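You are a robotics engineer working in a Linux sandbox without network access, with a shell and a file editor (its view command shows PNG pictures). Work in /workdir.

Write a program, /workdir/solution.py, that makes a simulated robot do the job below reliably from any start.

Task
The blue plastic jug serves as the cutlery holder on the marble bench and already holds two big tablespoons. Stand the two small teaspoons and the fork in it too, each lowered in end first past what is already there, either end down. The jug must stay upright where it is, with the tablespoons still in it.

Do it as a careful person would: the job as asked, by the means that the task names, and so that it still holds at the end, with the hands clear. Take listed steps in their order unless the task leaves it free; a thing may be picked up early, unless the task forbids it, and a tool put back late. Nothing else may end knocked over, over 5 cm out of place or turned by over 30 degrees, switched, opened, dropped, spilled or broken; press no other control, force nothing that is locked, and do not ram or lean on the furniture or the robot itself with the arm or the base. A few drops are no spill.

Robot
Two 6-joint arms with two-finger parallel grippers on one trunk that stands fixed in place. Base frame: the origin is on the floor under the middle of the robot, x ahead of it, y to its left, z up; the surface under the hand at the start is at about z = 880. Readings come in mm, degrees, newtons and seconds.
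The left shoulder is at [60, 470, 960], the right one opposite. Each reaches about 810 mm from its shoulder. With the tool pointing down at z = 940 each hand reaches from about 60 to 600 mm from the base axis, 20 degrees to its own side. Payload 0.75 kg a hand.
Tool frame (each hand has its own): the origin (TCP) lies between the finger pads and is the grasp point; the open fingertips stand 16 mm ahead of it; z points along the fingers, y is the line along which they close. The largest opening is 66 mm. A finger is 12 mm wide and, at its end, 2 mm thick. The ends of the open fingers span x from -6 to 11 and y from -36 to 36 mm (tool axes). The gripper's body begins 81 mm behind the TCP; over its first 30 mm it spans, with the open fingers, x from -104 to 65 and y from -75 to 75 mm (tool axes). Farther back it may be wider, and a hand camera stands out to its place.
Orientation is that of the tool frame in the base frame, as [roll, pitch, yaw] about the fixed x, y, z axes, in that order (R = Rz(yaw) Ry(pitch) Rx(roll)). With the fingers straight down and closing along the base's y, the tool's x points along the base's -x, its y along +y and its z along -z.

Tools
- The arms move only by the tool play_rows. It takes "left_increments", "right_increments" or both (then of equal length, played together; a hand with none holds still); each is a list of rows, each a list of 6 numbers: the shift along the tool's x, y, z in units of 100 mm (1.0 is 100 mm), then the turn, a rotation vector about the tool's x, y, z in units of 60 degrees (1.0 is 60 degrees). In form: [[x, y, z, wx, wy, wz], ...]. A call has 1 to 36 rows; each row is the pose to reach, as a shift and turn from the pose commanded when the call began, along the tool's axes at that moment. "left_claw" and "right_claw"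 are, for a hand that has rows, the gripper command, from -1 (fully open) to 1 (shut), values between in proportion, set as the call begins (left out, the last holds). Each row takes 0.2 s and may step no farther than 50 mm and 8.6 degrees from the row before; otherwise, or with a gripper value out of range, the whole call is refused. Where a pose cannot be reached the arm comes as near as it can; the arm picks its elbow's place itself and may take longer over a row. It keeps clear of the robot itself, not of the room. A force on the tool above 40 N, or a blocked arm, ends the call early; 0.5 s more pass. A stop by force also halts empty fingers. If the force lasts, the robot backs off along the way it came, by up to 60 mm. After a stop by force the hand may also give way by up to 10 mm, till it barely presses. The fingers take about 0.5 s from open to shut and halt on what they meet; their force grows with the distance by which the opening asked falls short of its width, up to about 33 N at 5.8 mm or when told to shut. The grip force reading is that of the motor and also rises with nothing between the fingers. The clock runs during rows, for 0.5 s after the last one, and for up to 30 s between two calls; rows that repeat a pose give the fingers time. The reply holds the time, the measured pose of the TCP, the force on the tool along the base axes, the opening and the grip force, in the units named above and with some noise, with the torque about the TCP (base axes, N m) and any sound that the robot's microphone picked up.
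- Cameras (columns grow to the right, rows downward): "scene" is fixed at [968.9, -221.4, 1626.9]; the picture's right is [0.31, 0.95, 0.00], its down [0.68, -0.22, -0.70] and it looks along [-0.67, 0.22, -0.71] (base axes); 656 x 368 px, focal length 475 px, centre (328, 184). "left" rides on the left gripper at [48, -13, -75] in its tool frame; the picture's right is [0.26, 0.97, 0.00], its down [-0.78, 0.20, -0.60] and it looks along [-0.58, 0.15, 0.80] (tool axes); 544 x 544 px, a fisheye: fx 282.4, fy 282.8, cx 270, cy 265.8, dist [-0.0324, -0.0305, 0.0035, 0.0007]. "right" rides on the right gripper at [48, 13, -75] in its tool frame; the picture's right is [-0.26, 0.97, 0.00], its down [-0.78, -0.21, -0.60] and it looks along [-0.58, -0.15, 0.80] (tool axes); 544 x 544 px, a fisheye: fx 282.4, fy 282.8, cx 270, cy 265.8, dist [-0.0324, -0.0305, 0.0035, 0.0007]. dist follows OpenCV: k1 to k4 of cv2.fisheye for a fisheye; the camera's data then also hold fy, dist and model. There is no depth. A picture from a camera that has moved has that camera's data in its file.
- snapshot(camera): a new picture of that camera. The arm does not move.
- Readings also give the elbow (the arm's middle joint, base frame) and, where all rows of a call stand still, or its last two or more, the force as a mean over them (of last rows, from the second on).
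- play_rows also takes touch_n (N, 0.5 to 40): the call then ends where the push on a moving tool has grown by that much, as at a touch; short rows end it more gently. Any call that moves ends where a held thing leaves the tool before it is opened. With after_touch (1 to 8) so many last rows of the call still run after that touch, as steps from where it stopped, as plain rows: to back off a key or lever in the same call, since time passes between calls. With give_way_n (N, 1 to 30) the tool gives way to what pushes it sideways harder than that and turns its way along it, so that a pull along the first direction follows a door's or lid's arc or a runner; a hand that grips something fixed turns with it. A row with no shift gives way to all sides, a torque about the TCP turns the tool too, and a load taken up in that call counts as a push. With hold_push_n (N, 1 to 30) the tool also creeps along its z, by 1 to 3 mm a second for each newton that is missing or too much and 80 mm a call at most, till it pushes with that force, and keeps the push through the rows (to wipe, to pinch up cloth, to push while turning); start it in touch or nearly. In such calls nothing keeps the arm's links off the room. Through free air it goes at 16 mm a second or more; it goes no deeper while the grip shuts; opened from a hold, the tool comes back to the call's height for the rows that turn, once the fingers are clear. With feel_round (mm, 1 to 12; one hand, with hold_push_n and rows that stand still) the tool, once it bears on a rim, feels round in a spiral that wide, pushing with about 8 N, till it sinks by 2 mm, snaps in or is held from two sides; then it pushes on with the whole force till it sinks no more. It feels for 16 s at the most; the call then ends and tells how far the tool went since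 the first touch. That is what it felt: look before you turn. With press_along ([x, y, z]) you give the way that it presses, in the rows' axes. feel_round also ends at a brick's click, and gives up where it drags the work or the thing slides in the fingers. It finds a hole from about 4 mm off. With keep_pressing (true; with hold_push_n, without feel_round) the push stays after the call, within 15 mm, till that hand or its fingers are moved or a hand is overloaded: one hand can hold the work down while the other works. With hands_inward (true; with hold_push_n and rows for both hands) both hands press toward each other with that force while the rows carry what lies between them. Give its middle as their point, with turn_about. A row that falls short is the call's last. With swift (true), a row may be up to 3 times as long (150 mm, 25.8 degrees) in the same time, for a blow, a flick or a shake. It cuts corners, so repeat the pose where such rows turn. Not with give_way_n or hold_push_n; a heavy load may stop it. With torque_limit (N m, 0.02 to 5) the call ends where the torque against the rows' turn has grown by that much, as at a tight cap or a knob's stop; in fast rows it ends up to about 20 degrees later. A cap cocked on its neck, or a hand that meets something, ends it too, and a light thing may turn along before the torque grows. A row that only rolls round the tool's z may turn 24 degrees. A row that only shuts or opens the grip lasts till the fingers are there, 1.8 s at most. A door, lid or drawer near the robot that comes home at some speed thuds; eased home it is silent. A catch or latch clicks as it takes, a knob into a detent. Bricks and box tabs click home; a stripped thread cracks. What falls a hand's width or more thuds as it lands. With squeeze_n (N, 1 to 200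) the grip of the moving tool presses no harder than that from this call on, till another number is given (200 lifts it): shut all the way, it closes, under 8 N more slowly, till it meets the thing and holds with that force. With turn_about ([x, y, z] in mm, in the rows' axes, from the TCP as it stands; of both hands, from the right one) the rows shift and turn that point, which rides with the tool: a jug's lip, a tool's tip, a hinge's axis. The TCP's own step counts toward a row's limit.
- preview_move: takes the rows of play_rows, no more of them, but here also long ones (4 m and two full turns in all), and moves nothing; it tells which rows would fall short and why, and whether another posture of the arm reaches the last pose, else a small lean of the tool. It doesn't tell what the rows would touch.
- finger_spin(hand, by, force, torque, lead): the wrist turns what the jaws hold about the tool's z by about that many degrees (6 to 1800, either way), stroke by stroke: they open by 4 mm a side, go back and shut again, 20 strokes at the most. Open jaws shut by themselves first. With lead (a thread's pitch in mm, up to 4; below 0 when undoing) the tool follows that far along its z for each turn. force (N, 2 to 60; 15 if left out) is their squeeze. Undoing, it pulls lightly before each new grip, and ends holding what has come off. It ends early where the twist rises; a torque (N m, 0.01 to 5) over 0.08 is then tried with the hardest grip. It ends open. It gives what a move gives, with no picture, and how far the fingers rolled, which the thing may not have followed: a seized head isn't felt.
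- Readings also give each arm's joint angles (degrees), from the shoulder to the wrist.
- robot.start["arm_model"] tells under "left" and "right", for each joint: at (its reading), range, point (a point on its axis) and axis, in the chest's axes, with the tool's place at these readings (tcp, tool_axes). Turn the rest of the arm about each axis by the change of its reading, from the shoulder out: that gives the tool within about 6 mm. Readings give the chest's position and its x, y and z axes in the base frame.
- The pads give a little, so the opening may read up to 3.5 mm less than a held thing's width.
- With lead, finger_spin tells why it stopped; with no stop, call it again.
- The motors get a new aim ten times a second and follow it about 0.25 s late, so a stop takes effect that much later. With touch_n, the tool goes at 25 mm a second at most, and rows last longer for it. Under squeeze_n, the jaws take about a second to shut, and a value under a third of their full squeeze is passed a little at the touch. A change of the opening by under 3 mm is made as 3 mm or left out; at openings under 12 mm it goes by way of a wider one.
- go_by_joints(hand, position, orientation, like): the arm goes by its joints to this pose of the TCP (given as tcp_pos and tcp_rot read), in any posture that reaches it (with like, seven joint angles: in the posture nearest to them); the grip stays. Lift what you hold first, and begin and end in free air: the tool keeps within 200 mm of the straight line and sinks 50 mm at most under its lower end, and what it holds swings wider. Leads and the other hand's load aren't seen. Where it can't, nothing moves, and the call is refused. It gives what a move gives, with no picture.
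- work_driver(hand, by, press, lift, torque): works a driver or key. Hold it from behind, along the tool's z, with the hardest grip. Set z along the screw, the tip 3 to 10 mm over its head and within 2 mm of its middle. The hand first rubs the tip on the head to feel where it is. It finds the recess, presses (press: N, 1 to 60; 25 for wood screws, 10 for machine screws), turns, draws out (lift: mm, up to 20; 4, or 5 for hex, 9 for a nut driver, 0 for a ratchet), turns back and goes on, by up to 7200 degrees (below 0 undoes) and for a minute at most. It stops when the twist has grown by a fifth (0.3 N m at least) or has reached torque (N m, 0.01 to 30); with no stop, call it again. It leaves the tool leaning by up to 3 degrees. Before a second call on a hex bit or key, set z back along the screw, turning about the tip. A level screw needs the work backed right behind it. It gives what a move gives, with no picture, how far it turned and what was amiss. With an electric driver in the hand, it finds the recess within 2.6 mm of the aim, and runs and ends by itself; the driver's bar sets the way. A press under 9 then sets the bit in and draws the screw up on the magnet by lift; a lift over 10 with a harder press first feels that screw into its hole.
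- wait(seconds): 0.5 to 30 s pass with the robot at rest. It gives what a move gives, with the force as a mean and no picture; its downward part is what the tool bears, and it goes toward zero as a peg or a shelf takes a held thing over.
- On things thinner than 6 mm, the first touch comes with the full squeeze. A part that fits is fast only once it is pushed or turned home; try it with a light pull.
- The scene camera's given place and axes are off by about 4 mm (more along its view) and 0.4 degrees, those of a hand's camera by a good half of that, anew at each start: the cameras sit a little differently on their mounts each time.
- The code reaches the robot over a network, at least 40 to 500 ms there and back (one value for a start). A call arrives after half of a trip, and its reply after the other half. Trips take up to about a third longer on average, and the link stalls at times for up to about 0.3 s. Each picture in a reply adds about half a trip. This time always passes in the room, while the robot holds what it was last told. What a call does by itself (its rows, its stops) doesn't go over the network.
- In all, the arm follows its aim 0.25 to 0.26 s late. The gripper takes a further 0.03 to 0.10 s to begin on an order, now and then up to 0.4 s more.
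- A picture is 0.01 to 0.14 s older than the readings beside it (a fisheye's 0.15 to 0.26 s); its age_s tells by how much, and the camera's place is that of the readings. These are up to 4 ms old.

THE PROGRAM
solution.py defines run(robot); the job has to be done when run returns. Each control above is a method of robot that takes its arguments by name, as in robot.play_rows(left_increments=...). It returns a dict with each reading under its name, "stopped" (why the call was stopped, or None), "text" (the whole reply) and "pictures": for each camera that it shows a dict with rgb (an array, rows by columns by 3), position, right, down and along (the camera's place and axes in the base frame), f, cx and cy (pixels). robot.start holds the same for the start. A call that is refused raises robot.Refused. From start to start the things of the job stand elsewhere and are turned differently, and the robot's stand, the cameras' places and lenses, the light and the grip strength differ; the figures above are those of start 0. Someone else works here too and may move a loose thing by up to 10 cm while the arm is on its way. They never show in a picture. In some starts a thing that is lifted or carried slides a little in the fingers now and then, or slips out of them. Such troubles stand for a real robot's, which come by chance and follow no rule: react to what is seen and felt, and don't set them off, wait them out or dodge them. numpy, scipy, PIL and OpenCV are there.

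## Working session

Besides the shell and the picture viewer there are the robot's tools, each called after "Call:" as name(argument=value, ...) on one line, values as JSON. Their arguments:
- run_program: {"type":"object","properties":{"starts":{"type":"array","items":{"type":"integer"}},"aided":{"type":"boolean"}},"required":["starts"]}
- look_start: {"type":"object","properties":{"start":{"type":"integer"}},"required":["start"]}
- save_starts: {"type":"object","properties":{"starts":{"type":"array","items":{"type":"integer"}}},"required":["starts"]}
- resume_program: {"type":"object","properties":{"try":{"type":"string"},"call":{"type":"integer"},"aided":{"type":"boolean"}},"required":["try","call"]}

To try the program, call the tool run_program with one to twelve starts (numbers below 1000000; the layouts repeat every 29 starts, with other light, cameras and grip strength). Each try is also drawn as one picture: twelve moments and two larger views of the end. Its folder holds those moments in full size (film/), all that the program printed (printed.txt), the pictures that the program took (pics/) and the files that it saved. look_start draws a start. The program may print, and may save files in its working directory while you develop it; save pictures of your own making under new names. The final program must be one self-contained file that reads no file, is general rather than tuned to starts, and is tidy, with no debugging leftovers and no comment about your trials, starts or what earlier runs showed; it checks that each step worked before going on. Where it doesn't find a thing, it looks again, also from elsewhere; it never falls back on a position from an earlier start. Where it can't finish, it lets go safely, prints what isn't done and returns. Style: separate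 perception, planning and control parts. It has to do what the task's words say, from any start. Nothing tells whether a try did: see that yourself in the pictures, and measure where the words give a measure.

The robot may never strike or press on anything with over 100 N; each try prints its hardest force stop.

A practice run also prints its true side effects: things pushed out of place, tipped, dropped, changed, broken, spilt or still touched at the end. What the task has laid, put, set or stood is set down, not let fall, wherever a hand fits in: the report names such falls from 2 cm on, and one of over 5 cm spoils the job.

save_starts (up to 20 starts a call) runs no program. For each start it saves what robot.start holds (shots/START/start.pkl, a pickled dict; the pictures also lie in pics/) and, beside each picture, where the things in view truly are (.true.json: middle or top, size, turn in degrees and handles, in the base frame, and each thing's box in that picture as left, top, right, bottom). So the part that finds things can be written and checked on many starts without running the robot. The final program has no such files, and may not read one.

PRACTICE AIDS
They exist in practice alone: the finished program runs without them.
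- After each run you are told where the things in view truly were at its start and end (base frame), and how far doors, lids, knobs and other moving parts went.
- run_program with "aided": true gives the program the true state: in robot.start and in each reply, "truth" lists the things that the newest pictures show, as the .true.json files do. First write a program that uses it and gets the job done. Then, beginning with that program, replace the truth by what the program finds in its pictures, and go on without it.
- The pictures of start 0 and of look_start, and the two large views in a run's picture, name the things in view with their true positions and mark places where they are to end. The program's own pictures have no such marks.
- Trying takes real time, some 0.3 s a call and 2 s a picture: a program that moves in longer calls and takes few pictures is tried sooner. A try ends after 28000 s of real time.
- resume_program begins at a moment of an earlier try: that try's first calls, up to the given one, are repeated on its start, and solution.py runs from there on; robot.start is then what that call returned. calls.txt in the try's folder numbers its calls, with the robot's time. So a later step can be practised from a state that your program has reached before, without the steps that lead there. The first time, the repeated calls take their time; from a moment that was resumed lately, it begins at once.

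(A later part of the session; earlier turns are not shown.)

```bash
cd /workdir; cat src/m_control.py src/p_job.py
```

```text
# ----------------------------------------------------------------------------------------------
# Control
# ----------------------------------------------------------------------------------------------

class Setback(Exception):
    """A step did not work; the job can go on from a fresh look."""


class Arm:
    """Moves one arm along joint paths, aiming ahead of each joint by the lag that its friction causes."""

    def __init__(self, robot, hand):
        self.robot, self.hand, self.reading = robot, hand, robot.start
        self.kinematics = Kinematics(robot.start, hand)
        camera = (robot.start["pictures"][hand]["position"] - self.pose.position) @ self.pose.axes
        self.body = Body(self.kinematics, camera)
        self.rest_joints = self.kinematics.solve(Pose(self.kinematics.shoulder + [230, 0, 200], leaning_tool(0, 0)))
        self.aim = self.joints
        self.lag = np.outer([-1, 1], [0.3, 0.95, 0.6, 0.3, 0.35, 0.3])

    @property
    def pose(self):
        axes = Rotation.from_euler("xyz", self.reading[self.hand + "_tcp_rot"], degrees=True).as_matrix()
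        return Pose(np.array(self.reading[self.hand + "_tcp_pos"], float), axes)

    @property
    def joints(self):
        return np.delete(np.array(self.reading[self.hand + "_joint angles"], float), 2)

    @property
    def width(self):
        return self.reading[self.hand + "_gripper_width"]

    def look(self):
        return View(self.robot.snapshot(camera=self.hand)["pictures"][self.hand], self.pose, self.width)

    def reset_aim(self):
        """Make the commanded pose known again by commanding the one that the arm has."""
        self.aim = self.joints
        pose = self.kinematics.pose(self.aim)
        try:
            self.reading = self.robot.go_by_joints(
                hand=self.hand, position=pose.position.tolist(),
                orientation=Rotation.from_matrix(pose.axes).as_euler("xyz", degrees=True).tolist(),
                like=list(self.reading[self.hand + "_joint angles"]))
        except self.robot.Refused:
            self.aim = self.joints

    def rear_up(self):
        """Lift the hand from wherever it starts by leaning the whole arm back."""
        self.follow(joint_path(self.kinematics, [self.joints, self.joints - [0, 12, 0, 0, 0, 0]], 30.0), free=False)
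        self.reset_aim()

    def follow(self, path, free=True):
        """Play a joint path; in free air, what is left of the error corrects the lag."""
        if not (self.kinematics.slack(path) > -MIN_WRIST_BEND / 2).all():
            raise Setback(f"the {self.hand} arm cannot reach that far")
        ahead, stretch, aims = self.aim - self.joints, np.zeros(6), []
        for joints, step in zip(path, np.diff(np.vstack([self.joints, path]), axis=0)):
            ahead = np.where(np.abs(step) > 0.03, np.where(step > 0, self.lag[1], self.lag[0]), ahead)
            stretch = np.where(step * stretch < 0, step, stretch + step)
            aims.append(joints + ahead)
        self._play(np.array(aims + aims[-1:]))
        if free:
            for joint in np.flatnonzero(np.abs(stretch) > 1.5):
                self.lag[int(stretch[joint] > 0), joint] = np.clip((self.aim - self.joints)[joint], -2.5, 2.5)

    def _play(self, aims):
        aims = within_row_limits(self.kinematics, np.vstack([self.aim, aims]))
        while len(aims):
            start, poses = self.kinematics.pose(self.aim), self.kinematics.pose(aims[:36])
            swings = turn_vector(start.axes.T @ poses.axes)
            count = np.argmax(np.r_[np.linalg.norm(swings, axis=1), 180] > 120)
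            rows = np.c_[(poses.position - start.position) @ start.axes / 100, swings / 60][:count]
            self.aim, aims = aims[count - 1], aims[count:]
            self._send(rows.tolist())

    def _send(self, rows, **more):
        try:
            self.reading = self.robot.play_rows(**{self.hand + "_increments": rows}, **more)
            trouble = self.reading["stopped"] or next((key for key in self.reading if "out of reach" in key), None)
        except self.robot.Refused as refusal:
            trouble = str(refusal)
        if trouble:
            self.reset_aim()
            raise Setback(f"the {self.hand} arm stopped: {trouble}")

    def go(self, goal, room):
        corners = plan_route(self.body, room, self.joints, goal)
        if corners is None:
            raise Setback(f"there is no clear way for the {self.hand} arm")
        self.follow(joint_path(self.kinematics, corners, 32.0 if self.body.hold is None else 24.0))

    def slide(self, pose, step=12.0, free=True):
        """Move the tool straight to a pose."""
        self.follow(self.kinematics.line(self.kinematics.pose(self.joints), pose, step), free)

    def settle(self, pose, within=2.0):
        """Work off what is left of the way to a pose in free air."""
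        for _ in range(2):
            if np.linalg.norm(self.pose.position - pose.position) > within:
                self.slide(pose, 4.0)

    def touch_down(self, pose, start=8.0, give=12.0):
        """Lower the tool from above a pose to below it, a little at a time, until something holds it back."""
        self.slide(pose.shifted(start * UP), 5.0, free=False)
        for height in np.arange(start - 2.5, -give, -2.5):
            before = self.pose.position[2]
            self.slide(pose.shifted(height * UP), 5.0, free=False)
            if before - self.pose.position[2] < 1.2 and self.pose.position[2] > pose.position[2] + height + 2.5:
                return

    def withdraw(self, rise):
        """Draw the open fingers back along themselves, then up."""
        pose = self.pose
        back = pose.shifted(-25 * pose.axes[:, 2])
        self.follow(np.r_[self.kinematics.line(pose, back, 7.0),
                          self.kinematics.line(back, back.shifted(rise * UP), 14.0)], free=False)

    def grip(self, opening, rows=4):
        self._send([[0.0] * 6] * rows, **{self.hand + "_claw": 1 - 2 * opening / FULL_OPENING})
        self.body.opening = opening or self.width

    def let_go(self):
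        self.grip(RELEASE_OPENING, rows=5)
        self.body.hold = None

    def holds(self):
        return self.body.hold is not None and 2.5 < self.width < 16.0

    def check_hold(self):
        if not self.holds():
            raise Setback(f"the {self.body.hold.shape.name} is not in the fingers")


# ----------------------------------------------------------------------------------------------
# The job
# ----------------------------------------------------------------------------------------------

class Job:
    MAX_MOVES = 20

    def __init__(self, robot):
        self.robot = robot
        self.arms = {hand: Arm(robot, hand) for hand in ("left", "right")}
        self.room = Room()
        self.missing = Counter({TEASPOON: 2, FORK: 1})
        self.searched_out = set()
        self.hints = []
        self.parked = set()
        self.taken_from = None
        self.restaged = 0
        self.failures = Counter()

    # Looking

    def park(self, *hands):
        for hand in set(hands or self.arms) - self.parked:
            arm = self.arms[hand]
            arm.go(arm.rest_joints, self.room)
            self.parked.add(hand)

    def use(self, hand):
        """The arm to work with, once the other one is out of its way."""
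        self.park(*(set(self.arms) - {hand}))
        self.parked.discard(hand)
        return self.arms[hand]

    def look(self, plan):
        """A view from whichever arm has the better plan for it, or None if neither has one."""
        plans = [(found[0] + 0.5 * (hand in self.parked), hand, found[1]) for hand, arm in self.arms.items()
                 if (found := plan(replace(arm.body, opening=FULL_OPENING), self.room, arm.joints))]
        if not plans:
            return None
        _, hand, joints = min(plans, key=lambda found: found[0])
        arm = self.use(hand)
        arm.go(joints, self.room)
        if arm.body.opening < FULL_OPENING:
            arm.grip(FULL_OPENING)
        view = arm.look()
        self.room.take_in(view)
        return view

    def look_at_scene(self):
        """Find the jug, the bare bench and likely pieces with the fixed camera."""
        self.park()
        view = View(self.robot.snapshot(camera="scene")["pictures"]["scene"])
        self.room.note_jug(find_jug(view))
        self.room.take_in(view)
        self.hints = [piece for piece in find_pieces(view, *REACHED_AREA) if self.room.may_hold(piece)]

    def look_into_jug(self):
        """Find the rim, and the sectors that the handle and the cutlery take up."""
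        for sideways_cost in (1.0, 0.1):
            view = self.room.jug and self.look(partial(plan_jug_look, sideways_cost=sideways_cost))
            rim = view and fit_rim(view, self.room.jug.rim, 120)
            if rim:
                self.room.note_jug(np.r_[rim.centre[:2], BENCH_Z])
                jug = self.room.jug
                if not jug.added:
                    jug.set_sectors(stem_sectors(view, rim), handle_sectors(view, rim))
                jug.occupied = occupied_sectors(view, rim)
                return
            self.look_at_scene()
            for target in self.room.sweep():
                if self.room.jug is None and (view := self.look(partial(plan_bench_look, target=target))):
                    self.room.note_jug(find_jug(view))
        raise Setback("the jug's rim was not found")

    def look_for_pieces(self, target):
        """Look down on a place and bring the list of pieces around it up to date."""
        view = self.look(partial(plan_bench_look, target=target))
        seen = [] if view is None else find_pieces(view, target - 210, target + 210)
        seen = [piece for piece in seen if piece.score > SURE_SCORE and self.room.may_hold(piece)]
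        self.room.note_pieces(seen, target)
        return seen

    def search(self, shape, everywhere):
        """A piece of this shape, just seen from close by; None if there is none."""
        known = [piece.centre for piece in self.room.pieces if piece.shape is shape]
        hinted = [hint.centre for hint in self.hints if hint.shape is shape and hint.score > 0.35][:4]
        visited = []
        for target in known + hinted + (self.room.sweep() if everywhere else []):
            if any(level_distance(target, place) < 60 for place in visited):
                continue
            for _ in range(2):
                visited.append(target)
                seen = [piece for piece in self.look_for_pieces(target) if piece.shape is shape]
                if not seen:
                    break
                piece = min(seen, key=lambda piece: level_distance(piece.centre, target))
                if level_distance(piece.centre, target) < 90:
                    return piece
                target = piece.centre
        return None

    def next_piece(self):
        """The piece to work on, teaspoons first; None once a last look finds the bench clear of them."""
        for shape in self.missing:
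            if self.missing[shape] > 0 and shape not in self.searched_out:
                if piece := self.search(shape, everywhere=True):
                    return piece
                self.searched_out.add(shape)
        self.look_at_scene()
        self.hints = [hint for hint in self.hints if hint.score > 0.45]
        return next(filter(None, (self.search(shape, everywhere=False) for shape in self.missing)), None)

    # Handling

    def take(self, arm, piece, grasp):
        """Come down on the piece, correcting by the hand's camera, pinch it and lift it."""
        arm.grip(GRASP_OPENING, rows=1)
        above = grasp.look_pose(piece.centre, piece.heading, LOOK_HEIGHTS[0])
        arm.go(arm.kinematics.solve(above), self.room)
        score, fit = track_piece(arm.look(), piece, above.axes[:, 1])
        if score < 0.42 or level_distance(fit.centre, piece.centre) > 45:
            raise Setback(f"the {piece.shape.name} is not where it was")
        arm.slide(grasp.look_pose(fit.centre, fit.heading, LOOK_HEIGHTS[1]).untwisted(fit.twist), 16.0)
        view = arm.look()
        if outline_score(piece.shape, fit.add(view, view.grey, (14.0, 8.0, 4.0, 2.5, 2.0))) < 0.25:
            raise Setback(f"the {piece.shape.name} was lost from view")
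        pose = grasp.pose(fit.centre, fit.heading).untwisted(fit.twist)
        arm.slide(pose.shifted(20 * UP))
        arm.settle(pose.shifted(18 * UP))
        arm.touch_down(pose)
        if grasp.roll:
            arm.grip(ROLLED_OPENING)
            arm.touch_down(pose, start=3.0)
        arm.grip(0.0, rows=6)
        self.room.note_pieces([], piece.centre, within=1.0)
        arm.body.hold, self.taken_from = grasp.hold(), fit.piece
        arm.slide(pose.shifted(45 * UP), 8.0, free=False)
        arm.check_hold()

    def lay_down(self, arm, spot):
        """Set what the arm holds down on the bench and leave it."""
        pose = arm.body.hold.grasp.pose(spot.centre, spot.heading)
        arm.go(arm.kinematics.solve(pose.shifted(45 * UP)), self.room)
        arm.check_hold()
        arm.slide(pose.shifted(18 * UP), 8.0)
        arm.touch_down(pose)
        arm.let_go()
        self.room.note_pieces([spot], spot.centre, within=1.0)
        arm.slide(pose.shifted(60 * UP), free=False)

    def lower_into_jug(self, arm, placing):
        """Lower what the arm holds to the jug's floor, steering by the rim."""
        jug, body = self.room.jug, arm.body
        entry = placing.joints(body, jug.foot, ENTRY_HEIGHT)
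        for sideways_cost, travel_cost in ((0.1, 1 / 15), (1.0, 1 / 100)):
            look = plan_jug_look(body, self.room, entry, sideways_cost, travel_cost)
            if look:
                arm.go(look[1], self.room)
                if rim := fit_rim(arm.look(), jug.rim, 30):
                    break
        else:
            raise Setback("the jug is not where it was")
        foot = rim.centre - JUG_HEIGHT * UP
        arm.go(placing.joints(body, foot, ENTRY_HEIGHT), self.room)
        for start, stop in ((ENTRY_HEIGHT, 80), (80, 40), (40, 24)):
            arm.check_hold()
            if rim := fit_rim(arm.look(), foot + JUG_HEIGHT * UP, 20):
                foot = rim.centre - JUG_HEIGHT * UP
            heights = np.linspace(start, stop, int((start - stop) / 9) + 2)
            arm.follow(np.array([placing.joints(body, foot, above) for above in heights]), free=stop > 50)
        arm.touch_down(placing.pose(body.hold, foot, 0), start=20.0, give=10.0)
        arm.check_hold()

    def stand_in_jug(self, arm):
        """Stand what the arm holds in the jug, and see that it leans on the wall there."""
        jug, shape = self.room.jug, arm.body.hold.shape
        placing = plan_placing(arm.body, self.room, arm.body.hold)
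        if placing is None:
            raise Setback(f"there is no way into the jug for the {shape.name}")
        self.lower_into_jug(arm, placing)
        arm.let_go()
        before = jug.occupied
        jug.add(placing.resting(shape, placing.side))
        arm.withdraw(60)
        self.look_into_jug()
        side = new_side(before, jug.occupied, placing.side)
        if side is None:
            raise Setback(f"the {shape.name} does not show in the jug")
        if abs(wrap(side - placing.side)) > 15:
            jug.replace_last(placing.resting(shape, side))
        self.missing[shape] -= 1
        print(f"A {shape.name} stands in the jug.")

    def empty_hands(self):
        """Lay what is still held back where it was taken from."""
        for hand, arm in self.arms.items():
            if arm.holds():
                self.lay_down(self.use(hand), self.taken_from)
            elif arm.body.hold is not None:
                arm.let_go()

    def work_on(self, piece):
        bodies = {hand: arm.body for hand, arm in self.arms.items()}
        move = plan_move(bodies, self.room, piece, 3.0 * (1 + self.restaged), self.failures)
        if move is None:
            raise Setback(f"the {piece.shape.name} cannot be taken where it lies")
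        arm = self.use(move.hand)
        self.failures[move.hand, move.grasp] += 1
        self.take(arm, piece, move.grasp)
        if move.spot is None:
            self.stand_in_jug(arm)
            self.restaged = 0
        else:
            self.lay_down(arm, move.spot)
            self.restaged += 1
        self.failures[move.hand, move.grasp] -= 1

    def work(self):
        self.room.note_jug(find_jug(View(self.robot.start["pictures"]["scene"])))
        for arm in self.arms.values():
            arm.rear_up()
        troubled = True
        for _ in range(self.MAX_MOVES):
            try:
                if troubled:
                    self.empty_hands()
                    self.look_at_scene()
                    self.look_into_jug()
                    troubled = False
                piece = self.next_piece()
                if piece is None:
                    break
                self.work_on(piece)
            except Setback as setback:
                print(f"Setback: {setback}.")
                troubled = True

    def finish(self):
        """Leave the hands empty and clear, and say what is not done."""
        for step in (self.empty_hands, self.park):
            try:
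                step()
            except Setback as setback:
                print(f"Setback: {setback}.")
        undone = [f"{count} {shape.name}" for shape, count in self.missing.items() if count > 0]
        print("Not seen to stand in the jug: " + " and ".join(undone) + "." if undone else "All three are in the jug.")


def run(robot):
    job = Job(robot)
    try:
        job.work()
    finally:
        job.finish()
```

```bash
cd /workdir; cat src/b_see.py src/c_see2.py
```

```text
# ----------------------------------------------------------------------------------------------
# Perception
# ----------------------------------------------------------------------------------------------

EDGE_CONTRAST = 4.0
HAND_SPREAD = (40, 40, 7, 20, 3, 3, 3)
SCENE_SPREAD = (40, 40, 4, 20, 0.01, 0.01, 0.01)
DESCENT_SPREAD = (8, 8, 7, 0.01, 2.5, 2.5, 0.7)
RIM_SPREAD = (40, 40, 6, 0.01, 0.7, 0.7, 0.7)
SURE_SCORE = 0.58
SECTORS = np.arange(0.0, 360.0, 3.0)


class Camera:
    """Where a camera is and how it maps points to pixels.

    A hand's camera is truly turned by some degrees about the TCP (the pivot) from where it is
    read; that unknown turn is called the twist.
    """

    def __init__(self, data, pivot=None):
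        self.position = np.array(data["position"], float)
        self.axes = np.array([data["right"], data["down"], data["along"]], float)
        self.focal = np.array([data["f"], data.get("fy", data["f"])])
        self.centre = np.array([data["cx"], data["cy"]])
        self.distortion = data.get("dist")
        self.pivot = self.position if pivot is None else pivot

    def project(self, points, twist=None):
        points = np.asarray(points, float)
        if twist is not None:
            points = self.pivot + (points - self.pivot) @ turn(twist)
        local = (points - self.position) @ self.axes.T
        if self.distortion is None:
            scale = 1.0 / np.maximum(local[..., 2], 1e-6)
        else:
            radius = np.hypot(local[..., 0], local[..., 1]) + 1e-9
            angle = np.minimum(np.arctan2(radius, local[..., 2]), 1.4)
            scale = angle * np.polyval([*self.distortion[::-1], 1.0], angle ** 2) / radius
        return self.centre + self.focal * local[..., :2] * scale[..., None]


class View(Camera):
    """A picture with its camera; `usable` leaves out the lens's dark border and the fingers."""

    def __init__(self, picture, hand_pose=None, opening=None):
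        super().__init__(picture, None if hand_pose is None else hand_pose.position)
        self.rgb = np.ascontiguousarray(picture["rgb"][..., :3], np.float32)
        self.grey = self.rgb.mean(axis=2)
        self.on_hand = hand_pose is not None
        self.spread = HAND_SPREAD if self.on_hand else SCENE_SPREAD
        usable = np.zeros(self.grey.shape, np.uint8)
        usable[2:-2, 2:-2] = 1
        if self.on_hand:
            rows, columns = np.indices(usable.shape)
            usable[np.hypot(columns - self.centre[0], rows - self.centre[1]) > 272] = 0
            z = np.array([20.0, 8, -5, -18, -28, -38, -45, -50, -55, -62, -70, -81])
            palm = np.stack([np.c_[np.full(11, -30.0), np.linspace(-75, 75, 11), np.full(11, height)]
                             for height in (-71.0, -90.0)], 1)
            for sections in (palm, *(finger_corners(z, opening, side, 1.2) for side in (-1, 1))):
                pixels = self.project(hand_pose.place(sections)).astype(np.int32)
                for pair in zip(pixels, pixels[1:]):
                    cv2.fillConvexPoly(usable, cv2.convexHull(np.concatenate(pair)), 0)
        self.usable = usable

    @staticmethod
    def sample(image, pixels):
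        flat = pixels.reshape(len(pixels), -1, 2).astype(np.float32)
        values = cv2.remap(image, flat[..., 0], flat[..., 1], cv2.INTER_LINEAR)
        return values.reshape(pixels.shape[:-1] + image.shape[2:])

    def shows(self, pixels):
        return self.sample(self.usable, pixels) > 0


class Grid:
    """Square cells over a level rectangle; rows run along x and columns along y."""

    def __init__(self, low, high, cell, z):
        self.low, self.cell = np.array(low[:2], float), cell
        x, y = np.meshgrid(np.arange(low[0], high[0], cell), np.arange(low[1], high[1], cell),
                           indexing="ij")
        self.points = np.stack([x, y, np.full_like(x, z)], -1)

    def read(self, values, points):
        index = (np.asarray(points)[..., :2] - self.low) / self.cell
        return map_coordinates(values, np.moveaxis(index, -1, 0), order=1, mode="nearest")


@dataclass
class Piece:
    """A piece of cutlery lying level; its heading runs from the handle to the head."""
    shape: Shape
    centre: np.ndarray
    heading: float
    score: float = 0.0

    def at(self, from_handle_end):
        offset = np.asarray(from_handle_end, float)[..., None] - self.shape.length / 2
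        return self.centre + offset * toward(self.heading)

    def spine(self):
        return self.at(np.linspace(0, self.shape.length, 13))

    def distance(self, points):
        along = (np.asarray(points) - self.centre) @ toward(self.heading)
        return level_distance(points, self.at(np.clip(along + self.shape.length / 2, 0, self.shape.length)))


class OutlineFit:
    """Place of a level outline and the camera's twist, from the edges in one or more views.

    The views of one fit are taken with the hand in much the same posture, so they share the twist.
    The state is position (3), heading and twist (3).
    """

    def __init__(self, guess, spread, twist=(0.0, 0.0, 0.0)):
        self.shape = guess.shape
        self.state = np.r_[guess.centre, guess.heading, twist]
        self.prior, self.spread = np.r_[self.state[:4], 0.0, 0.0, 0.0], np.array(spread, float)
        self.matches = []

    centre = property(lambda self: self.state[:3].copy())
    heading = property(lambda self: self.state[3])
    twist = property(lambda self: self.state[4:].copy())
    piece = property(lambda self: Piece(self.shape, self.centre, self.heading))

    @staticmethod
    def pixels(view, state, points):
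        return view.project(state[:3] + points @ rot_z(state[3]).T, state[4:])

    def add(self, view, image, reaches=(6.0, 4.0, 2.5, 2.0)):
        """Take in one more view; returns for each outline point how well an edge bears it out."""
        image = cv2.GaussianBlur(image, (0, 0), 0.7)
        self.matches.append(None)
        for reach in reaches:
            self.matches[-1] = self._match(view, image, reach)[0]
            self.state = least_squares(self._misfit, self.state, x_scale=self.spread, max_nfev=12).x
        return self._match(view, image, 2.0)[1]

    def _match(self, view, image, reach):
        points, normals = self.shape.points, self.shape.normals
        at = self.pixels(view, self.state, points)
        tangent = self.pixels(view, self.state, points + 0.1 * np.cross(UP, normals)) - at
        tangent /= np.linalg.norm(tangent, axis=1, keepdims=True)
        across = tangent[:, ::-1] * [-1, 1]
        steps = np.arange(-reach - 0.5, reach + 0.75, 0.25)
        probe = at[:, None] + steps[:, None] * across[:, None]
        profile, shown = view.sample(image, probe), view.shows(probe)
        slope = np.maximum(profile[:, :-4] - profile[:, 4:], 0) * (shown[:, :-4] & shown[:, 4:])
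        steps = steps[2:-2]
        best = np.argmax(slope * np.exp(-0.5 * (steps / reach) ** 2), axis=1)
        contrast = slope[np.arange(len(best)), best]
        edge = at + steps[best, None] * across
        askew = np.diff(view.sample(image, edge[:, None] + [[-0.5], [0.5]] * tangent[:, None]))[:, 0]
        strength = contrast ** 2 / (contrast ** 2 + 4 * askew ** 2 + EDGE_CONTRAST ** 2)
        seen = shown.mean(axis=1) > 0.4
        support = np.where(shown.all(axis=1), strength * np.exp(-0.5 * (steps[best] / 1.0) ** 2), np.nan)
        return (view, points[seen], edge[seen], across[seen], strength[seen]), support

    def _misfit(self, state):
        misfit = [(state - self.prior) / self.spread]
        for view, points, edge, across, strength in self.matches:
            gap = np.sum((self.pixels(view, state, points) - edge) * across, axis=1)
            misfit.append(0.7 * np.sqrt(strength) * gap / (1 + gap ** 2) ** 0.25)
        return np.concatenate(misfit)


def edge_field(view, image, grid, twist=None):
    """Edges of an image laid on the grid, as the two parts of a gradient that is cut to unit length."""
    pixels = view.project(grid.points, twist)
    top = cv2.GaussianBlur(view.sample(image, pixels), (0, 0), 0.6)
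    valid = cv2.erode(view.shows(pixels).astype(np.uint8), np.ones((3, 3), np.uint8))
    dx, dy = np.gradient(top)
    weight = valid / np.sqrt(dx ** 2 + dy ** 2 + (1.5 * EDGE_CONTRAST) ** 2)
    return [cv2.GaussianBlur(part * weight, (0, 0), 0.5) for part in (dx, dy)]


def outline_kernels(shape, heading, cell):
    points = shape.points @ rot_z(heading).T / cell
    inward = -shape.normals @ rot_z(heading).T
    half = np.ceil(np.abs(points[:, :2]).max(axis=0)).astype(int) + 1
    corner = np.floor(points[:, :2]).astype(int)
    kernels = np.zeros((2, *(2 * half + 1)), np.float32)
    for step in product((0, 1), repeat=2):
        share = np.prod(1 - np.abs(points[:, :2] - corner - step), axis=1) / len(points)
        for kernel, value in zip(kernels, inward.T):
            np.add.at(kernel, tuple((corner + half + step).T), share * value)
    return kernels


def outline_guesses(edges, grid, shape, headings, count):
    """The places on the grid where the shape's outline best matches the edges."""
    best = np.full(grid.points.shape[:2], -1.0, np.float32)
    best_heading = np.zeros_like(best)
    for heading in headings:
        score = sum(cv2.filter2D(channel, -1, kernel, borderType=cv2.BORDER_CONSTANT)
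                    for channel, kernel in zip(edges, outline_kernels(shape, heading, grid.cell)))
        best_heading[score > best] = heading
        best = np.maximum(best, score)
    peaks = np.argwhere((best == cv2.dilate(best, np.ones((13, 13), np.uint8))) & (best > 0.1))
    peaks = sorted(map(tuple, peaks), key=lambda peak: -best[peak])[:count]
    return [Piece(shape, grid.points[p].copy(), float(best_heading[p]), float(best[p])) for p in peaks]


def outline_score(shape, support):
    """How well a piece is borne out: all of its parts must show, hidden points count for little."""
    support = np.where(np.isnan(support), 0.3, support)
    by_part = [support[shape.parts == part].mean() for part in np.unique(shape.parts)]
    return 0.6 * support.mean() + 0.4 * min(by_part)


def find_pieces(view, low, high):
    """What may be cutlery lying on the bench within a rectangle, the surest first."""
    grid = Grid(low, high, 1.6, BENCH_Z + PIECE_Z)
    edges = edge_field(view, view.grey, grid)
    found = []
    for shape in (TEASPOON, FORK):
        for guess in outline_guesses(edges, grid, shape, np.arange(0, 360, 3.0), 8):
            support = OutlineFit(guess, view.spread).add(view, view.grey)
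            found.append(replace(guess, score=outline_score(shape, support)))
    kept = []
    for piece in sorted(found, key=lambda p: -p.score):
        if all(np.median(other.distance(piece.spine())) > 8 for other in kept):
            kept.append(piece)
    return kept


def track_piece(view, piece, pitch_axis):
    """Score and fit of a piece near its expected place in a slanting view, where the twist tells most."""
    reach = np.abs(piece.spine() - piece.centre).max(axis=0) + 70
    grid = Grid(piece.centre - reach, piece.centre + reach, 1.6, BENCH_Z + PIECE_Z)
    fits = [(0.0, None)]
    for twist in np.outer([0.0, -3.0, 3.0, -6.0, 6.0], pitch_axis):
        edges = edge_field(view, view.grey, grid, twist)
        for guess in outline_guesses(edges, grid, piece.shape, piece.heading + np.arange(-18, 19, 2.0), 2):
            fit = OutlineFit(guess, HAND_SPREAD, twist)
            fits.append((outline_score(piece.shape, fit.add(view, view.grey)), fit))
    return max(fits, key=lambda scored: scored[0])


def disc(radius):
    return cv2.getStructuringElement(cv2.MORPH_ELLIPSE, (2 * int(round(radius)) + 1,) * 2)


def blueness(view):
    """0 on grey things, about 1 on the jug, whether lit or shaded."""
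    red, green, blue = cv2.GaussianBlur(view.rgb, (0, 0), 0.6).transpose(2, 0, 1)
    return np.clip(2.0 * (blue - np.maximum(red, 0.9 * green)) / (blue + 12.0), 0.0, 1.0)


def find_jug(view):
    """Foot of the jug's axis, where both its base and its mouth would lie on blue; None if unseen."""
    blue = cv2.morphologyEx(((blueness(view) > 0.6) * view.usable).astype(np.float32), cv2.MORPH_CLOSE, disc(3))
    cover = 0.0
    for height, radius in ((0.0, JUG_BASE_RADIUS), (JUG_HEIGHT, JUG_RIM_RADIUS)):
        grid = Grid(*WORK_AREA, 2.0, BENCH_Z + height)
        kernel = disc(radius / grid.cell).astype(np.float32)
        cover = cover + cv2.filter2D(view.sample(blue, view.project(grid.points)), -1, kernel / kernel.sum()) / 2
    if cover.max() < 0.6:
        return None
    return np.r_[grid.points[cover > cover.max() - 0.01][:, :2].mean(axis=0), BENCH_Z]


def blue_excess(view):
    return 0.3 * (view.rgb[..., 2] - view.rgb[..., 0])


def fit_rim(view, near, reach):
    """Fit of the jug's rim within reach of a place, or None if it does not show there."""
    blue = blue_excess(view)
    span = reach + JUG_RIM_RADIUS + 10
    grid = Grid(near - span, near + span, 3.0, near[2])
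    fits = []
    for guess in outline_guesses(edge_field(view, blue, grid), grid, JUG_RIM, [0.0], 3):
        fit = OutlineFit(guess, RIM_SPREAD)
        support = fit.add(view, blue, (10.0, 6.0, 3.0, 2.0))
        borne_out = np.nansum(support) > max(10, 0.4 * np.isfinite(support).sum())
        if borne_out and np.linalg.norm(fit.centre - near) < reach:
            fits.append((np.nansum(support), fit))
    return max(fits, key=lambda scored: scored[0])[1] if fits else None


def sector_points(radii, heights):
    """Points at the given radii and heights over the jug's foot, in a row for each sector."""
    return toward(SECTORS)[:, None] * np.reshape(radii, (-1, 1)) + np.multiply.outer(heights, UP)


def sample_sectors(view, rim, image, radii, heights):
    pixels = view.project(rim.centre - JUG_HEIGHT * UP + sector_points(radii, heights), rim.twist)
    return np.where(view.shows(pixels), view.sample(image, pixels), np.nan)


def pale_sectors(view, rim, radii):
    """For each sector and radius, whether something pale shows there in the jug's mouth."""
    red, _, blue = cv2.GaussianBlur(view.rgb, (0, 0), 0.6).transpose(2, 0, 1)
    pale = sample_sectors(view, rim, red / (blue + 30), radii, JUG_HEIGHT)
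    pale = np.nan_to_num(pale - np.nanmedian(pale, axis=0))
    return maximum_filter1d(pale, 3, axis=0, mode="wrap") > 0.13


def stem_sectors(view, rim):
    """Sectors where something runs from inside the jug across its rim."""
    return pale_sectors(view, rim, np.arange(44.0, 57.0, 2.0)).all(axis=1)


def occupied_sectors(view, rim):
    """Sectors where something leans on the jug's wall, whether or not it reaches the rim."""
    return pale_sectors(view, rim, np.arange(42.0, 53.0, 2.0)).sum(axis=1) >= 2


def new_side(before, after, expected):
    """The side nearest to the expected one that has become occupied, or None."""
    fresh = SECTORS[after & ~maximum_filter1d(before, 7, mode="wrap")]
    if len(fresh) < 2:
        return None
    nearest = fresh[np.abs(wrap(fresh - expected)).argmin()]
    offsets = wrap(fresh - nearest)
    return nearest + offsets[np.abs(offsets) < 25].mean()


def handle_sectors(view, rim):
    """Sectors where the blue of a handle shows beside the jug."""
    blue = (blueness(view) > 0.7).astype(np.float32)
    body = sector_points([JUG_RIM_RADIUS + 5, JUG_BASE_RADIUS + 10], [0.0, -JUG_HEIGHT]).reshape(-1, 3)
    cv2.fillConvexPoly(blue, cv2.convexHull(view.project(rim.centre + body, rim.twist).astype(np.int32)), 0.0)
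    shown = np.nansum(sample_sectors(view, rim, blue, *JUG_HANDLE.T), axis=1)
    return shown > max(3.0, 0.8 * shown.max())


def bare_bench(view, grid):
    """Cells where the view shows plain marble; veins and cutlery, thin and bright, count as such."""
    pixels = view.project(grid.points)
    seen = view.shows(pixels)
    rgb = view.sample(cv2.GaussianBlur(view.rgb, (0, 0), 1.0), pixels) + 8.0
    light = rgb.mean(axis=2)
    tint = cv2.GaussianBlur(np.dstack([rgb[..., 0] - rgb[..., 2], 2 * rgb[..., 1] - rgb[..., 0] - rgb[..., 2]])
                            / light[..., None], (0, 0), 1.0)
    likely = seen & (light > 0.75 * np.percentile(light[seen], 75)) & (np.abs(tint).max(axis=2) < 0.3)
    if likely.sum() < 500:
        return np.zeros_like(seen)
    off_tint = np.abs(tint - np.median(tint[likely], axis=0)) / [0.13, 0.055]
    level = np.log(cv2.morphologyEx(light, cv2.MORPH_OPEN, disc(16 / grid.cell)))
    step = np.hypot(*np.gradient(cv2.GaussianBlur(level, (0, 0), 0.8))) / grid.cell
    bare = seen & (off_tint.max(axis=2) < 1) & (light > 0.5 * np.median(light[likely])) & (step < 0.022)
    bare = cv2.morphologyEx(bare.astype(np.uint8), cv2.MORPH_OPEN, disc(14 / grid.cell))
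    count, label, stats, _ = cv2.connectedComponentsWithStats(bare)
    return (bare > 0) & (stats[:, cv2.CC_STAT_AREA] * grid.cell ** 2 > 9000)[label]
```

```bash
cd /workdir; cat src/d_room.py src/g_route.py src/h_grasp.py
```

```text
class Jug:
    """The jug as an obstacle.  Until it has been looked into, every sector counts as taken."""

    FIELD_LOW, FIELD_SHAPE, FIELD_CELL = np.array([-171.0, -171.0, 0.0]), (115, 115, 92), 3.0

    def __init__(self, foot):
        self.foot, self.added, self.taken_sides = foot, [], []
        self.occupied = np.ones(len(SECTORS), bool)
        self.set_sectors(self.occupied, self.occupied)

    @property
    def rim(self):
        return self.foot + JUG_HEIGHT * UP

    def set_sectors(self, stems, handle):
        """A stem stands for a tablespoon, steep or slanting; where no handle showed, the stems hide it."""
        self.stems, self.handle = stems, handle
        outline = np.concatenate([np.linspace(a, b, 5) for a, b in zip(JUG_HANDLE, JUG_HANDLE[1:])])
        points = [sector_points(*(outline + [out, 0]).T)[handle if handle.any() else stems] + UP * up
                  for out in (-3, 4) for up in (-3, 4)]
        for foot_radius, across in product(np.arange(-15.0, 40.0, 8.0), np.arange(-16.0, 17.0, 4.0)):
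            run = np.array([JUG_RIM_RADIUS - 5 - foot_radius, JUG_HEIGHT])
            along = np.arange(0, TABLESPOON_LENGTH, 3.0) if across == 0 else np.arange(12, 50, 3.0)
            line = [foot_radius, JUG_FLOOR] + np.outer(along, run / np.linalg.norm(run))
            points.append((sector_points(*line.T) + across * toward(SECTORS + 90)[:, None])[stems])
        points = np.concatenate([part.reshape(-1, 3) for part in points + self.added])
        free = np.ones(self.FIELD_SHAPE, bool)
        free[tuple(np.round((points - self.FIELD_LOW) / self.FIELD_CELL).astype(int).T)] = False
        self.field = (distance_transform_edt(free) * self.FIELD_CELL - 2.0).astype(np.float32)

    def add(self, points):
        """Count in a piece that now stands in the jug, given by points over its foot."""
        self.added.append(points)
        self.taken_sides.append(heading_of(points[points[:, 2].argmax()]))
        self.set_sectors(self.stems, self.handle)

    def replace_last(self, points):
        del self.added[-1], self.taken_sides[-1]
        self.add(points)

    def side_costs(self, sides):
        """What it costs to lean a piece toward these sides, for the nearness of those that are taken."""
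        to_stems = np.abs(wrap(sides[:, None] - SECTORS[self.stems])).min(axis=1, initial=180.0)
        return (4 * shortfall(to_stems, 85, 30)
                + sum(6 * shortfall(np.abs(wrap(sides - taken)), 75, 0) for taken in self.taken_sides))

    def distance(self, points):
        offset = points - self.foot
        radius, height = np.hypot(offset[..., 0], offset[..., 1]), offset[..., 2]
        wall_height = np.clip(height, 0, JUG_HEIGHT)
        wall_radius = np.interp(wall_height, [0, JUG_HEIGHT], [JUG_BASE_RADIUS, JUG_RIM_RADIUS]) - JUG_WALL / 2
        wall = np.hypot(radius - wall_radius, height - wall_height) - JUG_WALL / 2
        index = np.moveaxis((offset - self.FIELD_LOW) / self.FIELD_CELL, -1, 0)
        return np.minimum(wall, map_coordinates(self.field, index, order=1, cval=1000.0))


class Room:
    """What is known of the bench: where it is bare, the jug, and the pieces that lie about."""

    def __init__(self):
        self.grid = Grid(*WORK_AREA, 3.0, BENCH_Z)
        self.votes = np.zeros(self.grid.points.shape[:2])
        self.jug, self.pieces = None, []
        self.front_edge = WORK_AREA[0][0]
        self.to_clutter = np.full(self.votes.shape, 1000.0)

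    def take_in(self, view):
        """Let one more view vote on where the bench is bare; where the jug's blue hides it, it has no say."""
        pixels = view.project(self.grid.points)
        hidden = view.sample(cv2.dilate((blueness(view) > 0.6).astype(np.uint8), disc(4)), pixels) > 0
        seen, bare = view.shows(pixels) & ~hidden, bare_bench(view, self.grid)
        first_view = not self.votes.any()
        self.votes += np.where(bare, 1.0, -1.0) * seen * (1.0 if view.on_hand else 0.6)
        if view.on_hand or first_view:
            self._find_front_edge(view, seen, bare)
        self.update_clutter()

    def _find_front_edge(self, view, seen, bare):
        first, columns = bare.argmax(axis=0), np.arange(bare.shape[1])
        edge = self.grid.points[first, columns]
        valid = (first > 5) & seen[first - 5, columns] & ((self.votes > 0).argmax(axis=0) > first - 25)
        if view.on_hand:
            valid &= np.abs(edge[:, 1] - view.position[1]) < 200
        if valid.sum() > 30:
            self.front_edge = np.median(edge[valid, 0])

    def note_jug(self, foot):
        if foot is not None and self.jug is None:
            self.jug = Jug(foot)
        elif foot is not None:
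            self.jug.foot = foot

    def note_pieces(self, seen, around, within=100.0):
        """Replace the pieces known near a place, and earlier sightings of the same ones, by those seen now."""
        self.pieces = seen + [old for old in self.pieces if level_distance(old.centre, around) > within
                              and all(np.median(new.distance(old.spine())) > 30 for new in seen)]
        self.update_clutter()

    def may_hold(self, piece):
        """Whether a piece could lie there: on the bench, mostly on bare marble, and not under the jug."""
        spine = piece.spine()
        return (self.to_front_edge(piece.centre) > -20 and np.median(self.grid.read(self.to_clutter, spine)) > -25
                and (self.jug is None or piece.distance(self.jug.foot) > JUG_BASE_RADIUS - 10))

    def sweep(self):
        """Places from which the whole bench within reach is seen, row by row."""
        (_, right), (far, left) = REACHED_AREA
        rows = np.arange(self.front_edge + 90, far - 40, 160)
        sides = np.linspace(left - 80, right + 80, 7)
        return [np.array([x, y, BENCH_Z]) for row, x in enumerate(rows) for y in sides[::(-1) ** row]]

    def update_clutter(self):
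        points = self.grid.points
        known = (self.votes > 0) | (self.to_front_edge(points) < 30)
        for piece in self.pieces:
            known |= piece.distance(points) < 35
        if self.jug is not None:
            known |= level_distance(points, self.jug.foot) < JUG_HANDLE_REACH
        self.to_clutter = (distance_transform_edt(known) - distance_transform_edt(~known)) * self.grid.cell

    def to_front_edge(self, points):
        return points[..., 0] - self.front_edge

    def clutter_distance(self, points):
        out, over = self.grid.read(self.to_clutter, points), points[..., 2] - BENCH_Z - CLUTTER_HEIGHT
        return np.hypot(np.maximum(out, 0), np.maximum(over, 0)) + np.minimum(np.maximum(out, over), 0)

    def things_distance(self, points):
        distance = self.clutter_distance(points)
        return distance if self.jug is None else np.minimum(distance, self.jug.distance(points))

    def distance(self, points):
        return np.minimum(self.things_distance(points), points[..., 2] - BENCH_Z)

    def pieces_distance(self, points, besides):
        over = np.maximum(points[..., 2] - BENCH_Z - 2 * PIECE_Z, 0)
        distance = np.full(over.shape, 1000.0)
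        for piece in self.pieces:
            if piece is not besides:
                distance = np.minimum(distance, np.hypot(np.maximum(piece.distance(points) - 12, 0), over))
        return distance


def joint_path(kinematics, corners, step):
    """Joint vectors along straight legs in joint space, `step` mm or a few degrees apart."""
    path = []
    for start, goal in zip(corners, corners[1:]):
        trace = kinematics.pose(np.linspace(start, goal, 33))
        shift = np.linalg.norm(np.diff(trace.position, axis=0), axis=1).max()
        swing = np.linalg.norm(turn_vector(trace.axes[1:] @ transposed(trace.axes[:-1])), axis=1).max()
        count = 32 * max(shift / step, swing / 5.0, np.abs(goal - start).max() / 32 / 7.0)
        path.extend(np.linspace(start, goal, int(count) + 2)[1:] if count > 0.01 else [])
    return np.array(path or [corners[-1]])


def within_row_limits(kinematics, path):
    """The path from its second posture on, with steps that are too long for one row divided up."""
    poses = kinematics.pose(path)
    shift = np.linalg.norm(np.diff(poses.position, axis=0), axis=1)
    swing = np.linalg.norm(turn_vector(poses.axes[1:] @ transposed(poses.axes[:-1])), axis=1)
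    parts = np.maximum(shift / 42.0, swing / 7.5).astype(int) + 1
    return np.concatenate([np.linspace(a, b, count + 1)[1:] for a, b, count in zip(path, path[1:], parts)])


def plan_route(body, room, start, goal):
    """Corners of a clear way between two postures that keeps a load over the bench, or None."""
    kinematics = body.kinematics

    def raised(joints):
        pose = kinematics.pose(joints)
        options = np.r_[kinematics.solve(pose.shifted(np.outer([50, 110, 180], UP))),
                        joints - np.outer([12, 26], [0, 1, 0, 0, 0, 0])]
        return [joints, *options[kinematics.slack(options) > 1]]

    def leg(a, b):
        joints = np.linspace(a, b, int(np.abs(b - a).max() / 3) + 3)
        pose = kinematics.pose(joints)
        gap = body.clearance(joints, room.distance)
        trouble = (np.maximum(45 - gap, 0) / 8) ** 2
        if body.hold is not None:
            load = pose.place(body.hold.at([body.hold.shape.length / 2]))[:, 0]
            trouble += np.maximum(60 - room.to_front_edge(load), 0) / 15
        length = np.linalg.norm(np.diff(pose.position, axis=0), axis=1).sum() + np.abs(b - a).max()
        return np.array([length * (1 + trouble.mean()), gap.min()])

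    least = min(15.0, *(body.clearance(np.array([start, goal]), room.distance) - 4))
    firsts, lasts = [(a, leg(start, a)) for a in raised(start)], [(b, leg(b, goal)) for b in raised(goal)]
    routes = []
    for (a, first), (b, last) in product(firsts, lasts):
        costs, gaps = np.transpose([first, leg(a, b), last])
        if gaps.min() >= least:
            routes.append((costs.sum(), [start, a, b, goal]))
    return min(routes, key=lambda route: route[0])[1] if routes else None


def cheapest(costs, check):
    """Cost and index of the best option, or None; `check` gives the part that is dear to work out."""
    order = np.argsort(costs)
    order = order[np.isfinite(costs[order])]
    total = np.full(len(costs), np.inf)
    for first in range(0, len(order), 100):
        batch = order[first:first + 100]
        if costs[batch[0]] > total.min():
            break
        total[batch] = costs[batch] + check(batch)
    return (total.min(), total.argmin()) if np.isfinite(total).any() else None


def forbid(condition):
    return np.where(condition, np.inf, 0.0)


def largest_step(joints):
    """For each of a stack of joint paths, the most that a joint turns in one step."""
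    return np.abs(np.diff(joints, axis=1)).max(axis=(1, 2))


def shortfall(value, wanted, needed):
    """Cost that is 0 from the wanted value on, grows to 1 at the needed one and is endless below."""
    return (np.maximum(wanted - value, 0) / (wanted - needed)) ** 2 + forbid(~(value >= needed))


def plan_look(body, room, start, target, eyes, eye_costs, aim_angles, travel_cost=1 / 150):
    """Cost and joints of the best posture to view a target from one of the given camera places.

    The aim angle is how far from the tool's z, toward the fingers, the target is to show.  With a
    piece in the fingers it is also to show off to the side, where the piece does not hide it.
    """
    eye, heading, aim = combinations(range(len(eyes)), np.arange(0, 360, 15), aim_angles)
    eye = eye.astype(int)
    sight = (target - eyes) / np.linalg.norm(target - eyes, axis=1, keepdims=True)
    tilt = np.cross(-UP, sight)
    tilt *= np.degrees(1 / np.sinc(np.arccos(np.clip(-sight[:, 2:], -1, 1)) / np.pi))
    aside = 0.0 if body.hold is None else 15.0 * np.sign(body.camera[1])
    axes = turn(tilt)[eye] @ leaning_tool(heading, 0.0) @ rot_x(aside) @ rot_y(aim)
    joints = body.kinematics.solve(Pose.putting(body.camera, eyes[eye], axes))
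    costs = (np.asarray(eye_costs)[eye] + shortfall(body.kinematics.slack(joints), 20, 4)
             + np.nan_to_num(np.abs(joints - start).max(axis=1)) * travel_cost)
    best = cheapest(costs, lambda batch: 2 * shortfall(body.clearance(joints[batch], room.distance), 45, 18))
    return best and (best[0], joints[best[1]])


def plan_bench_look(body, room, start, target):
    """A look down on a place of the bench that the jug does not hide."""
    side, out, height = combinations(np.arange(0, 360, 45), (60, 120, 170), (235, 280))
    eyes = target + np.r_[[235 * UP, 280 * UP], toward(side) * out[:, None] + np.outer(height, UP)]
    costs = (level_distance(eyes, target) / 120) ** 2 + (eyes[:, 2] - BENCH_Z - 235) / 150
    if room.jug is not None:
        rays = target + np.linspace(0.1, 0.8, 15)[:, None, None] * (eyes - target)
        costs += 3 * shortfall(room.jug.distance(rays).min(axis=0), 50, -5)
    return plan_look(body, room, start, target, eyes, costs, (8.0, 18.0))


def plan_jug_look(body, room, start, sideways_cost, travel_cost=1 / 150):
    """A look into the jug; the cost given is that of a camera 70 mm off its axis."""
    side, out, height = combinations(np.arange(0, 360, 30), (15, 45, 75, 110, 150), (180, 210, 240, 275))
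    eyes = room.jug.rim + toward(side) * out[:, None] + np.outer(height, UP)
    costs = sideways_cost * (out / 70) ** 2 + (height - 180) / 250
    return plan_look(body, room, start, room.jug.rim, eyes, costs, (5.0,), travel_cost)


@dataclass(frozen=True)
class Grasp:
    """A pinch by the edges, so far from the handle's end, with the tool leaning along the piece."""
    shape: Shape
    from_end: float
    lean: float
    spin: float = 0.0
    roll: float = 0.0

    def pose(self, centre, heading):
        """The tool's pose with the fingertips on the bench, for a piece that lies there."""
        tip = np.array([4.0 + np.clip(0.4 * self.lean, -7, 7), 0.0, 16.0])
        at = centre + (self.from_end - self.shape.length / 2) * toward(heading) - PIECE_Z * UP
        return Pose.putting(tip, at, rot_z(heading) @ rot_x(self.roll) @ leaning_tool(self.spin, self.lean))

    def look_pose(self, centre, heading, height):
        """A pose on the way there, set back so that the camera sees the piece's near end too."""
        tail = self.shape.length - self.from_end if self.spin else self.from_end
        camera = leaning_tool(0.0, self.lean) @ CAMERA_FROM_TIP
        back = tail + 15 + camera[0] + (height + camera[2]) * np.tan(np.radians(self.lean - 15))
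        return self.pose(centre, heading).shifted(height * UP - max(back, 0) * toward(heading + self.spin))

    def hold(self):
        pose = self.pose(np.array([self.shape.length / 2, 0.0, 0.0]), 0.0)
        return Hold(self, -pose.position @ pose.axes, pose.axes.T)


def end_grasps(shape):
    """Grasps that leave the piece sticking out ahead of the fingers."""
    return [Grasp(shape, from_end, lean, spin)
            for from_end, spin in END_GRIPS[shape.name] for lean in (48.0, 43.0, 37.0)]


def middle_grasps(shape):
    """Grasps for moving a piece about on the bench, each with a cost for being askew."""
    options = product((0.52, 0.35), (0, 15, -15, 30, -30, 42), (0, 180), (0, 15, -15))
    return [((lean / 35) ** 2 + (0.52 - share) * 5 + abs(roll) / 6, Grasp(shape, share * shape.length, lean, spin, roll))
            for share, lean, spin, roll in options]


def grasp_costs(body, room, grasp, centres, headings, besides):
    """For pieces lying at the given places: the cost of reach, and a function for that of clearance."""
    pose = grasp.pose(centres, headings)
    way = [pose.shifted(-10 * UP), pose.shifted(45 * UP),
           *(grasp.look_pose(centres, headings, height) for height in LOOK_HEIGHTS[::-1])]
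    joints = np.stack([body.kinematics.solve(stop) for stop in way], 1)
    costs = (shortfall(body.kinematics.slack(joints).min(axis=1), 16, 4)
             + shortfall(room.to_front_edge(pose.position), 30, 8)
             + forbid(~(largest_step(joints) < 45)))
    empty = replace(body, opening=GRASP_OPENING, hold=None)

    def clearance_costs(batch):
        low = body.kinematics.solve(pose[batch])
        stops = np.concatenate([low[:, None], joints[batch, 1:]], 1)
        return (3 * shortfall(empty.clearance(stops, room.jug.distance).min(axis=1), 30, 5)
                + 4 * shortfall(empty.clearance(stops, room.clutter_distance).min(axis=1), 25, -20)
                + 2 * shortfall(empty.clearance(low, partial(room.pieces_distance, besides=besides)), 15, 0))

    return costs, clearance_costs


def grasp_cost(body, room, grasp, piece):
    best = cheapest(*grasp_costs(body, room, grasp, piece.centre[None], np.array([piece.heading]), piece))
    return best[0] if best else np.inf


def free_spots(room, shape, besides):
    """Centres, headings and costs of places where a piece could be laid down."""
    x, y, headings = combinations(*(np.arange(low, high, 30) for low, high in zip(*WORK_AREA)),
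                                  np.arange(0, 360, 15))
    centres = np.c_[x, y, np.full(len(x), BENCH_Z + PIECE_Z)]
    spines = centres[:, None] + np.linspace(-0.5, 0.5, 5)[:, None] * shape.length * toward(headings)[:, None]
    gaps = np.min([room.things_distance(spines), room.pieces_distance(spines, besides),
                   room.to_front_edge(spines)], axis=(0, 2))
    costs = shortfall(gaps, 70, 35) + forbid(room.grid.read(room.votes, spines).min(axis=1) < 0.3)
    if room.jug is not None:
        costs += forbid(level_distance(centres, room.jug.foot) < JUG_HANDLE_REACH)
    free = np.isfinite(costs)
    return centres[free], headings[free], costs[free]


def plan_spot(room, piece, uses):
    """Cost and place of the best free spot near a piece that suits all the given (body, grasp) pairs."""
    centres, headings, costs = free_spots(room, piece.shape, piece)
    if not len(costs):
        return None
    costs = costs + level_distance(centres, piece.centre) / 300 + np.abs(wrap(headings - piece.heading)) / 360
    parts = [grasp_costs(body, room, grasp, centres, headings, piece) for body, grasp in uses]
    best = cheapest(costs + 2 * sum(reach for reach, _ in parts),
                    lambda batch: sum(check(batch) for _, check in parts))
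    return best and (best[0], Piece(piece.shape, centres[best[1]], headings[best[1]]))


@dataclass
class Placing:
    """How a held piece goes into the jug; the fields may be stacks.

    Its foot enters in the middle of the mouth and comes down at a place over the jug's foot.  The
    tool ends with the given axes; higher up it is swung from them, which spares the arm some reach.
    """
    foot: np.ndarray
    axes: np.ndarray
    swing: np.ndarray
    side: float
    cost: float = 0.0

    def pose(self, hold, jug_foot, above):
        inward = np.interp(above, [40, 120], [0, 1]) * self.foot * [1, 1, 0]
        swing = np.interp(above, [40, ENTRY_HEIGHT], [0, 1]) * self.swing
        return Pose.putting(hold.foot, jug_foot + self.foot - inward + above * UP, turn(swing) @ self.axes)

    def joints(self, body, jug_foot, above):
        return body.kinematics.solve(self.pose(body.hold, jug_foot, above))

    def resting(self, shape, side):
        """Points along the piece once its top has tipped against the wall on that side."""
        rise = min(shape.solid_length, JUG_HEIGHT)
        run = (JUG_RIM_RADIUS - 5) * toward(side) - self.foot * [1, 1, 0] + rise * UP
        along = np.linspace(0, shape.solid_length, 60)[:, None] * run / np.linalg.norm(run)
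        return np.concatenate([self.foot + along[:count] + across * toward(side + 90)
                               for across, count in ((0, 60), (-9, 16), (9, 16))])


def plan_placing(body, room, hold):
    """The best way to lower the piece, leaning so that its top will tip to a free wall."""
    side, radius, lean, spin, back, around = combinations(
        np.arange(0, 360, 12), (12, 17, 22), (11, 14, 17), (-50, -25, 0, 25, 50), (0, 16, 30), (-30, 0, 30))
    piece_axes = turn(toward(side + 90) * lean[:, None]) @ rot_z(side + spin + 180) @ rot_y(90)
    outward = heading_of(room.jug.foot - body.kinematics.shoulder)
    options = Placing(toward(side) * radius[:, None] + JUG_FLOOR * UP,
                      piece_axes @ rot_z(hold.grasp.spin) @ hold.axes.T,
                      np.outer(back, toward(outward - 90)) + np.outer(around, UP), side)
    poses = [options.pose(hold, room.jug.foot, above) for above in (3, 20, 40, 65, 90, 120, ENTRY_HEIGHT)]
    joints = np.stack([body.kinematics.solve(pose) for pose in poses], 1)
    costs = (shortfall(body.kinematics.slack(joints).min(axis=1), 14, 3) + (spin / 45) ** 2
             + ((lean - 16) / 6) ** 2 + ((radius - 15) / 9) ** 2 + room.jug.side_costs(side)
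             + (back / 40) ** 2 + (around / 60) ** 2 + forbid(~(largest_step(joints) < 35)))
    empty, piece = replace(body, opening=RELEASE_OPENING, hold=None), hold.balls()

    def clearance_costs(batch):
        gaps = empty.gaps(joints[batch], room.jug.distance).min(axis=1)
        load = room.jug.distance(np.stack([pose[batch].place(piece[:, :3]) for pose in poses], 1)) - piece[:, 3]
        return (2 * shortfall(gaps[:, :FINGERTIP_BALLS].min(axis=1), 5, -1)
                + 4 * shortfall(gaps[:, FINGERTIP_BALLS:].min(axis=1), 14, -2)
                + 5 * shortfall(load.min(axis=(1, 2)), 4, -8)
                + 4 * shortfall(empty.clearance(joints[batch, 0], room.clutter_distance), 20, -20))

    best = cheapest(costs, clearance_costs)
    if best is None:
        return None
    cost, index = best
    return Placing(options.foot[index], options.axes[index], options.swing[index], side[index], cost)


@dataclass
class Move:
    """What to do next with a piece: take it this way, and lay it on a spot or, with none, put it in the jug."""
    cost: float
    hand: str
    grasp: Grasp
    spot: Piece = None


def plan_move(bodies, room, piece, restaging_cost, failures):
    """The best move for a piece, or None; `failures` counts the (hand, grasp) pairs that went wrong."""

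    def taking_cost(hand, grasp):
        return grasp_cost(bodies[hand], room, grasp, piece) + 1.5 * failures[hand, grasp] ** 2

    placings = {(hand, grasp): plan_placing(body, room, grasp.hold())
                for hand, body in bodies.items() for grasp in end_grasps(piece.shape)}
    placings = {key: placing.cost for key, placing in placings.items() if placing}
    moves = [Move(cost + taking_cost(*key), *key) for key, cost in placings.items()]
    if placings and min(move.cost for move in moves) > min(placings.values()) + restaging_cost:
        finals = {(hand, grasp.spin): (hand, grasp) for hand, grasp in sorted(placings, key=placings.get)[::-1]}
        for hand, body in bodies.items():
            takes = [(cost + taking_cost(hand, grasp), grasp) for cost, grasp in middle_grasps(piece.shape)]
            for (cost, grasp), final in product(sorted(takes, key=lambda take: take[0])[:5], finals.values()):
                spot = np.isfinite(cost) and plan_spot(room, piece, [(body, grasp), (bodies[final[0]], final[1])])
                if spot:
                    moves.append(Move(cost + spot[0] + placings[final] + restaging_cost, hand, grasp, spot[1]))
    return min((move for move in moves if np.isfinite(move.cost)), key=lambda move: move.cost, default=None)
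```

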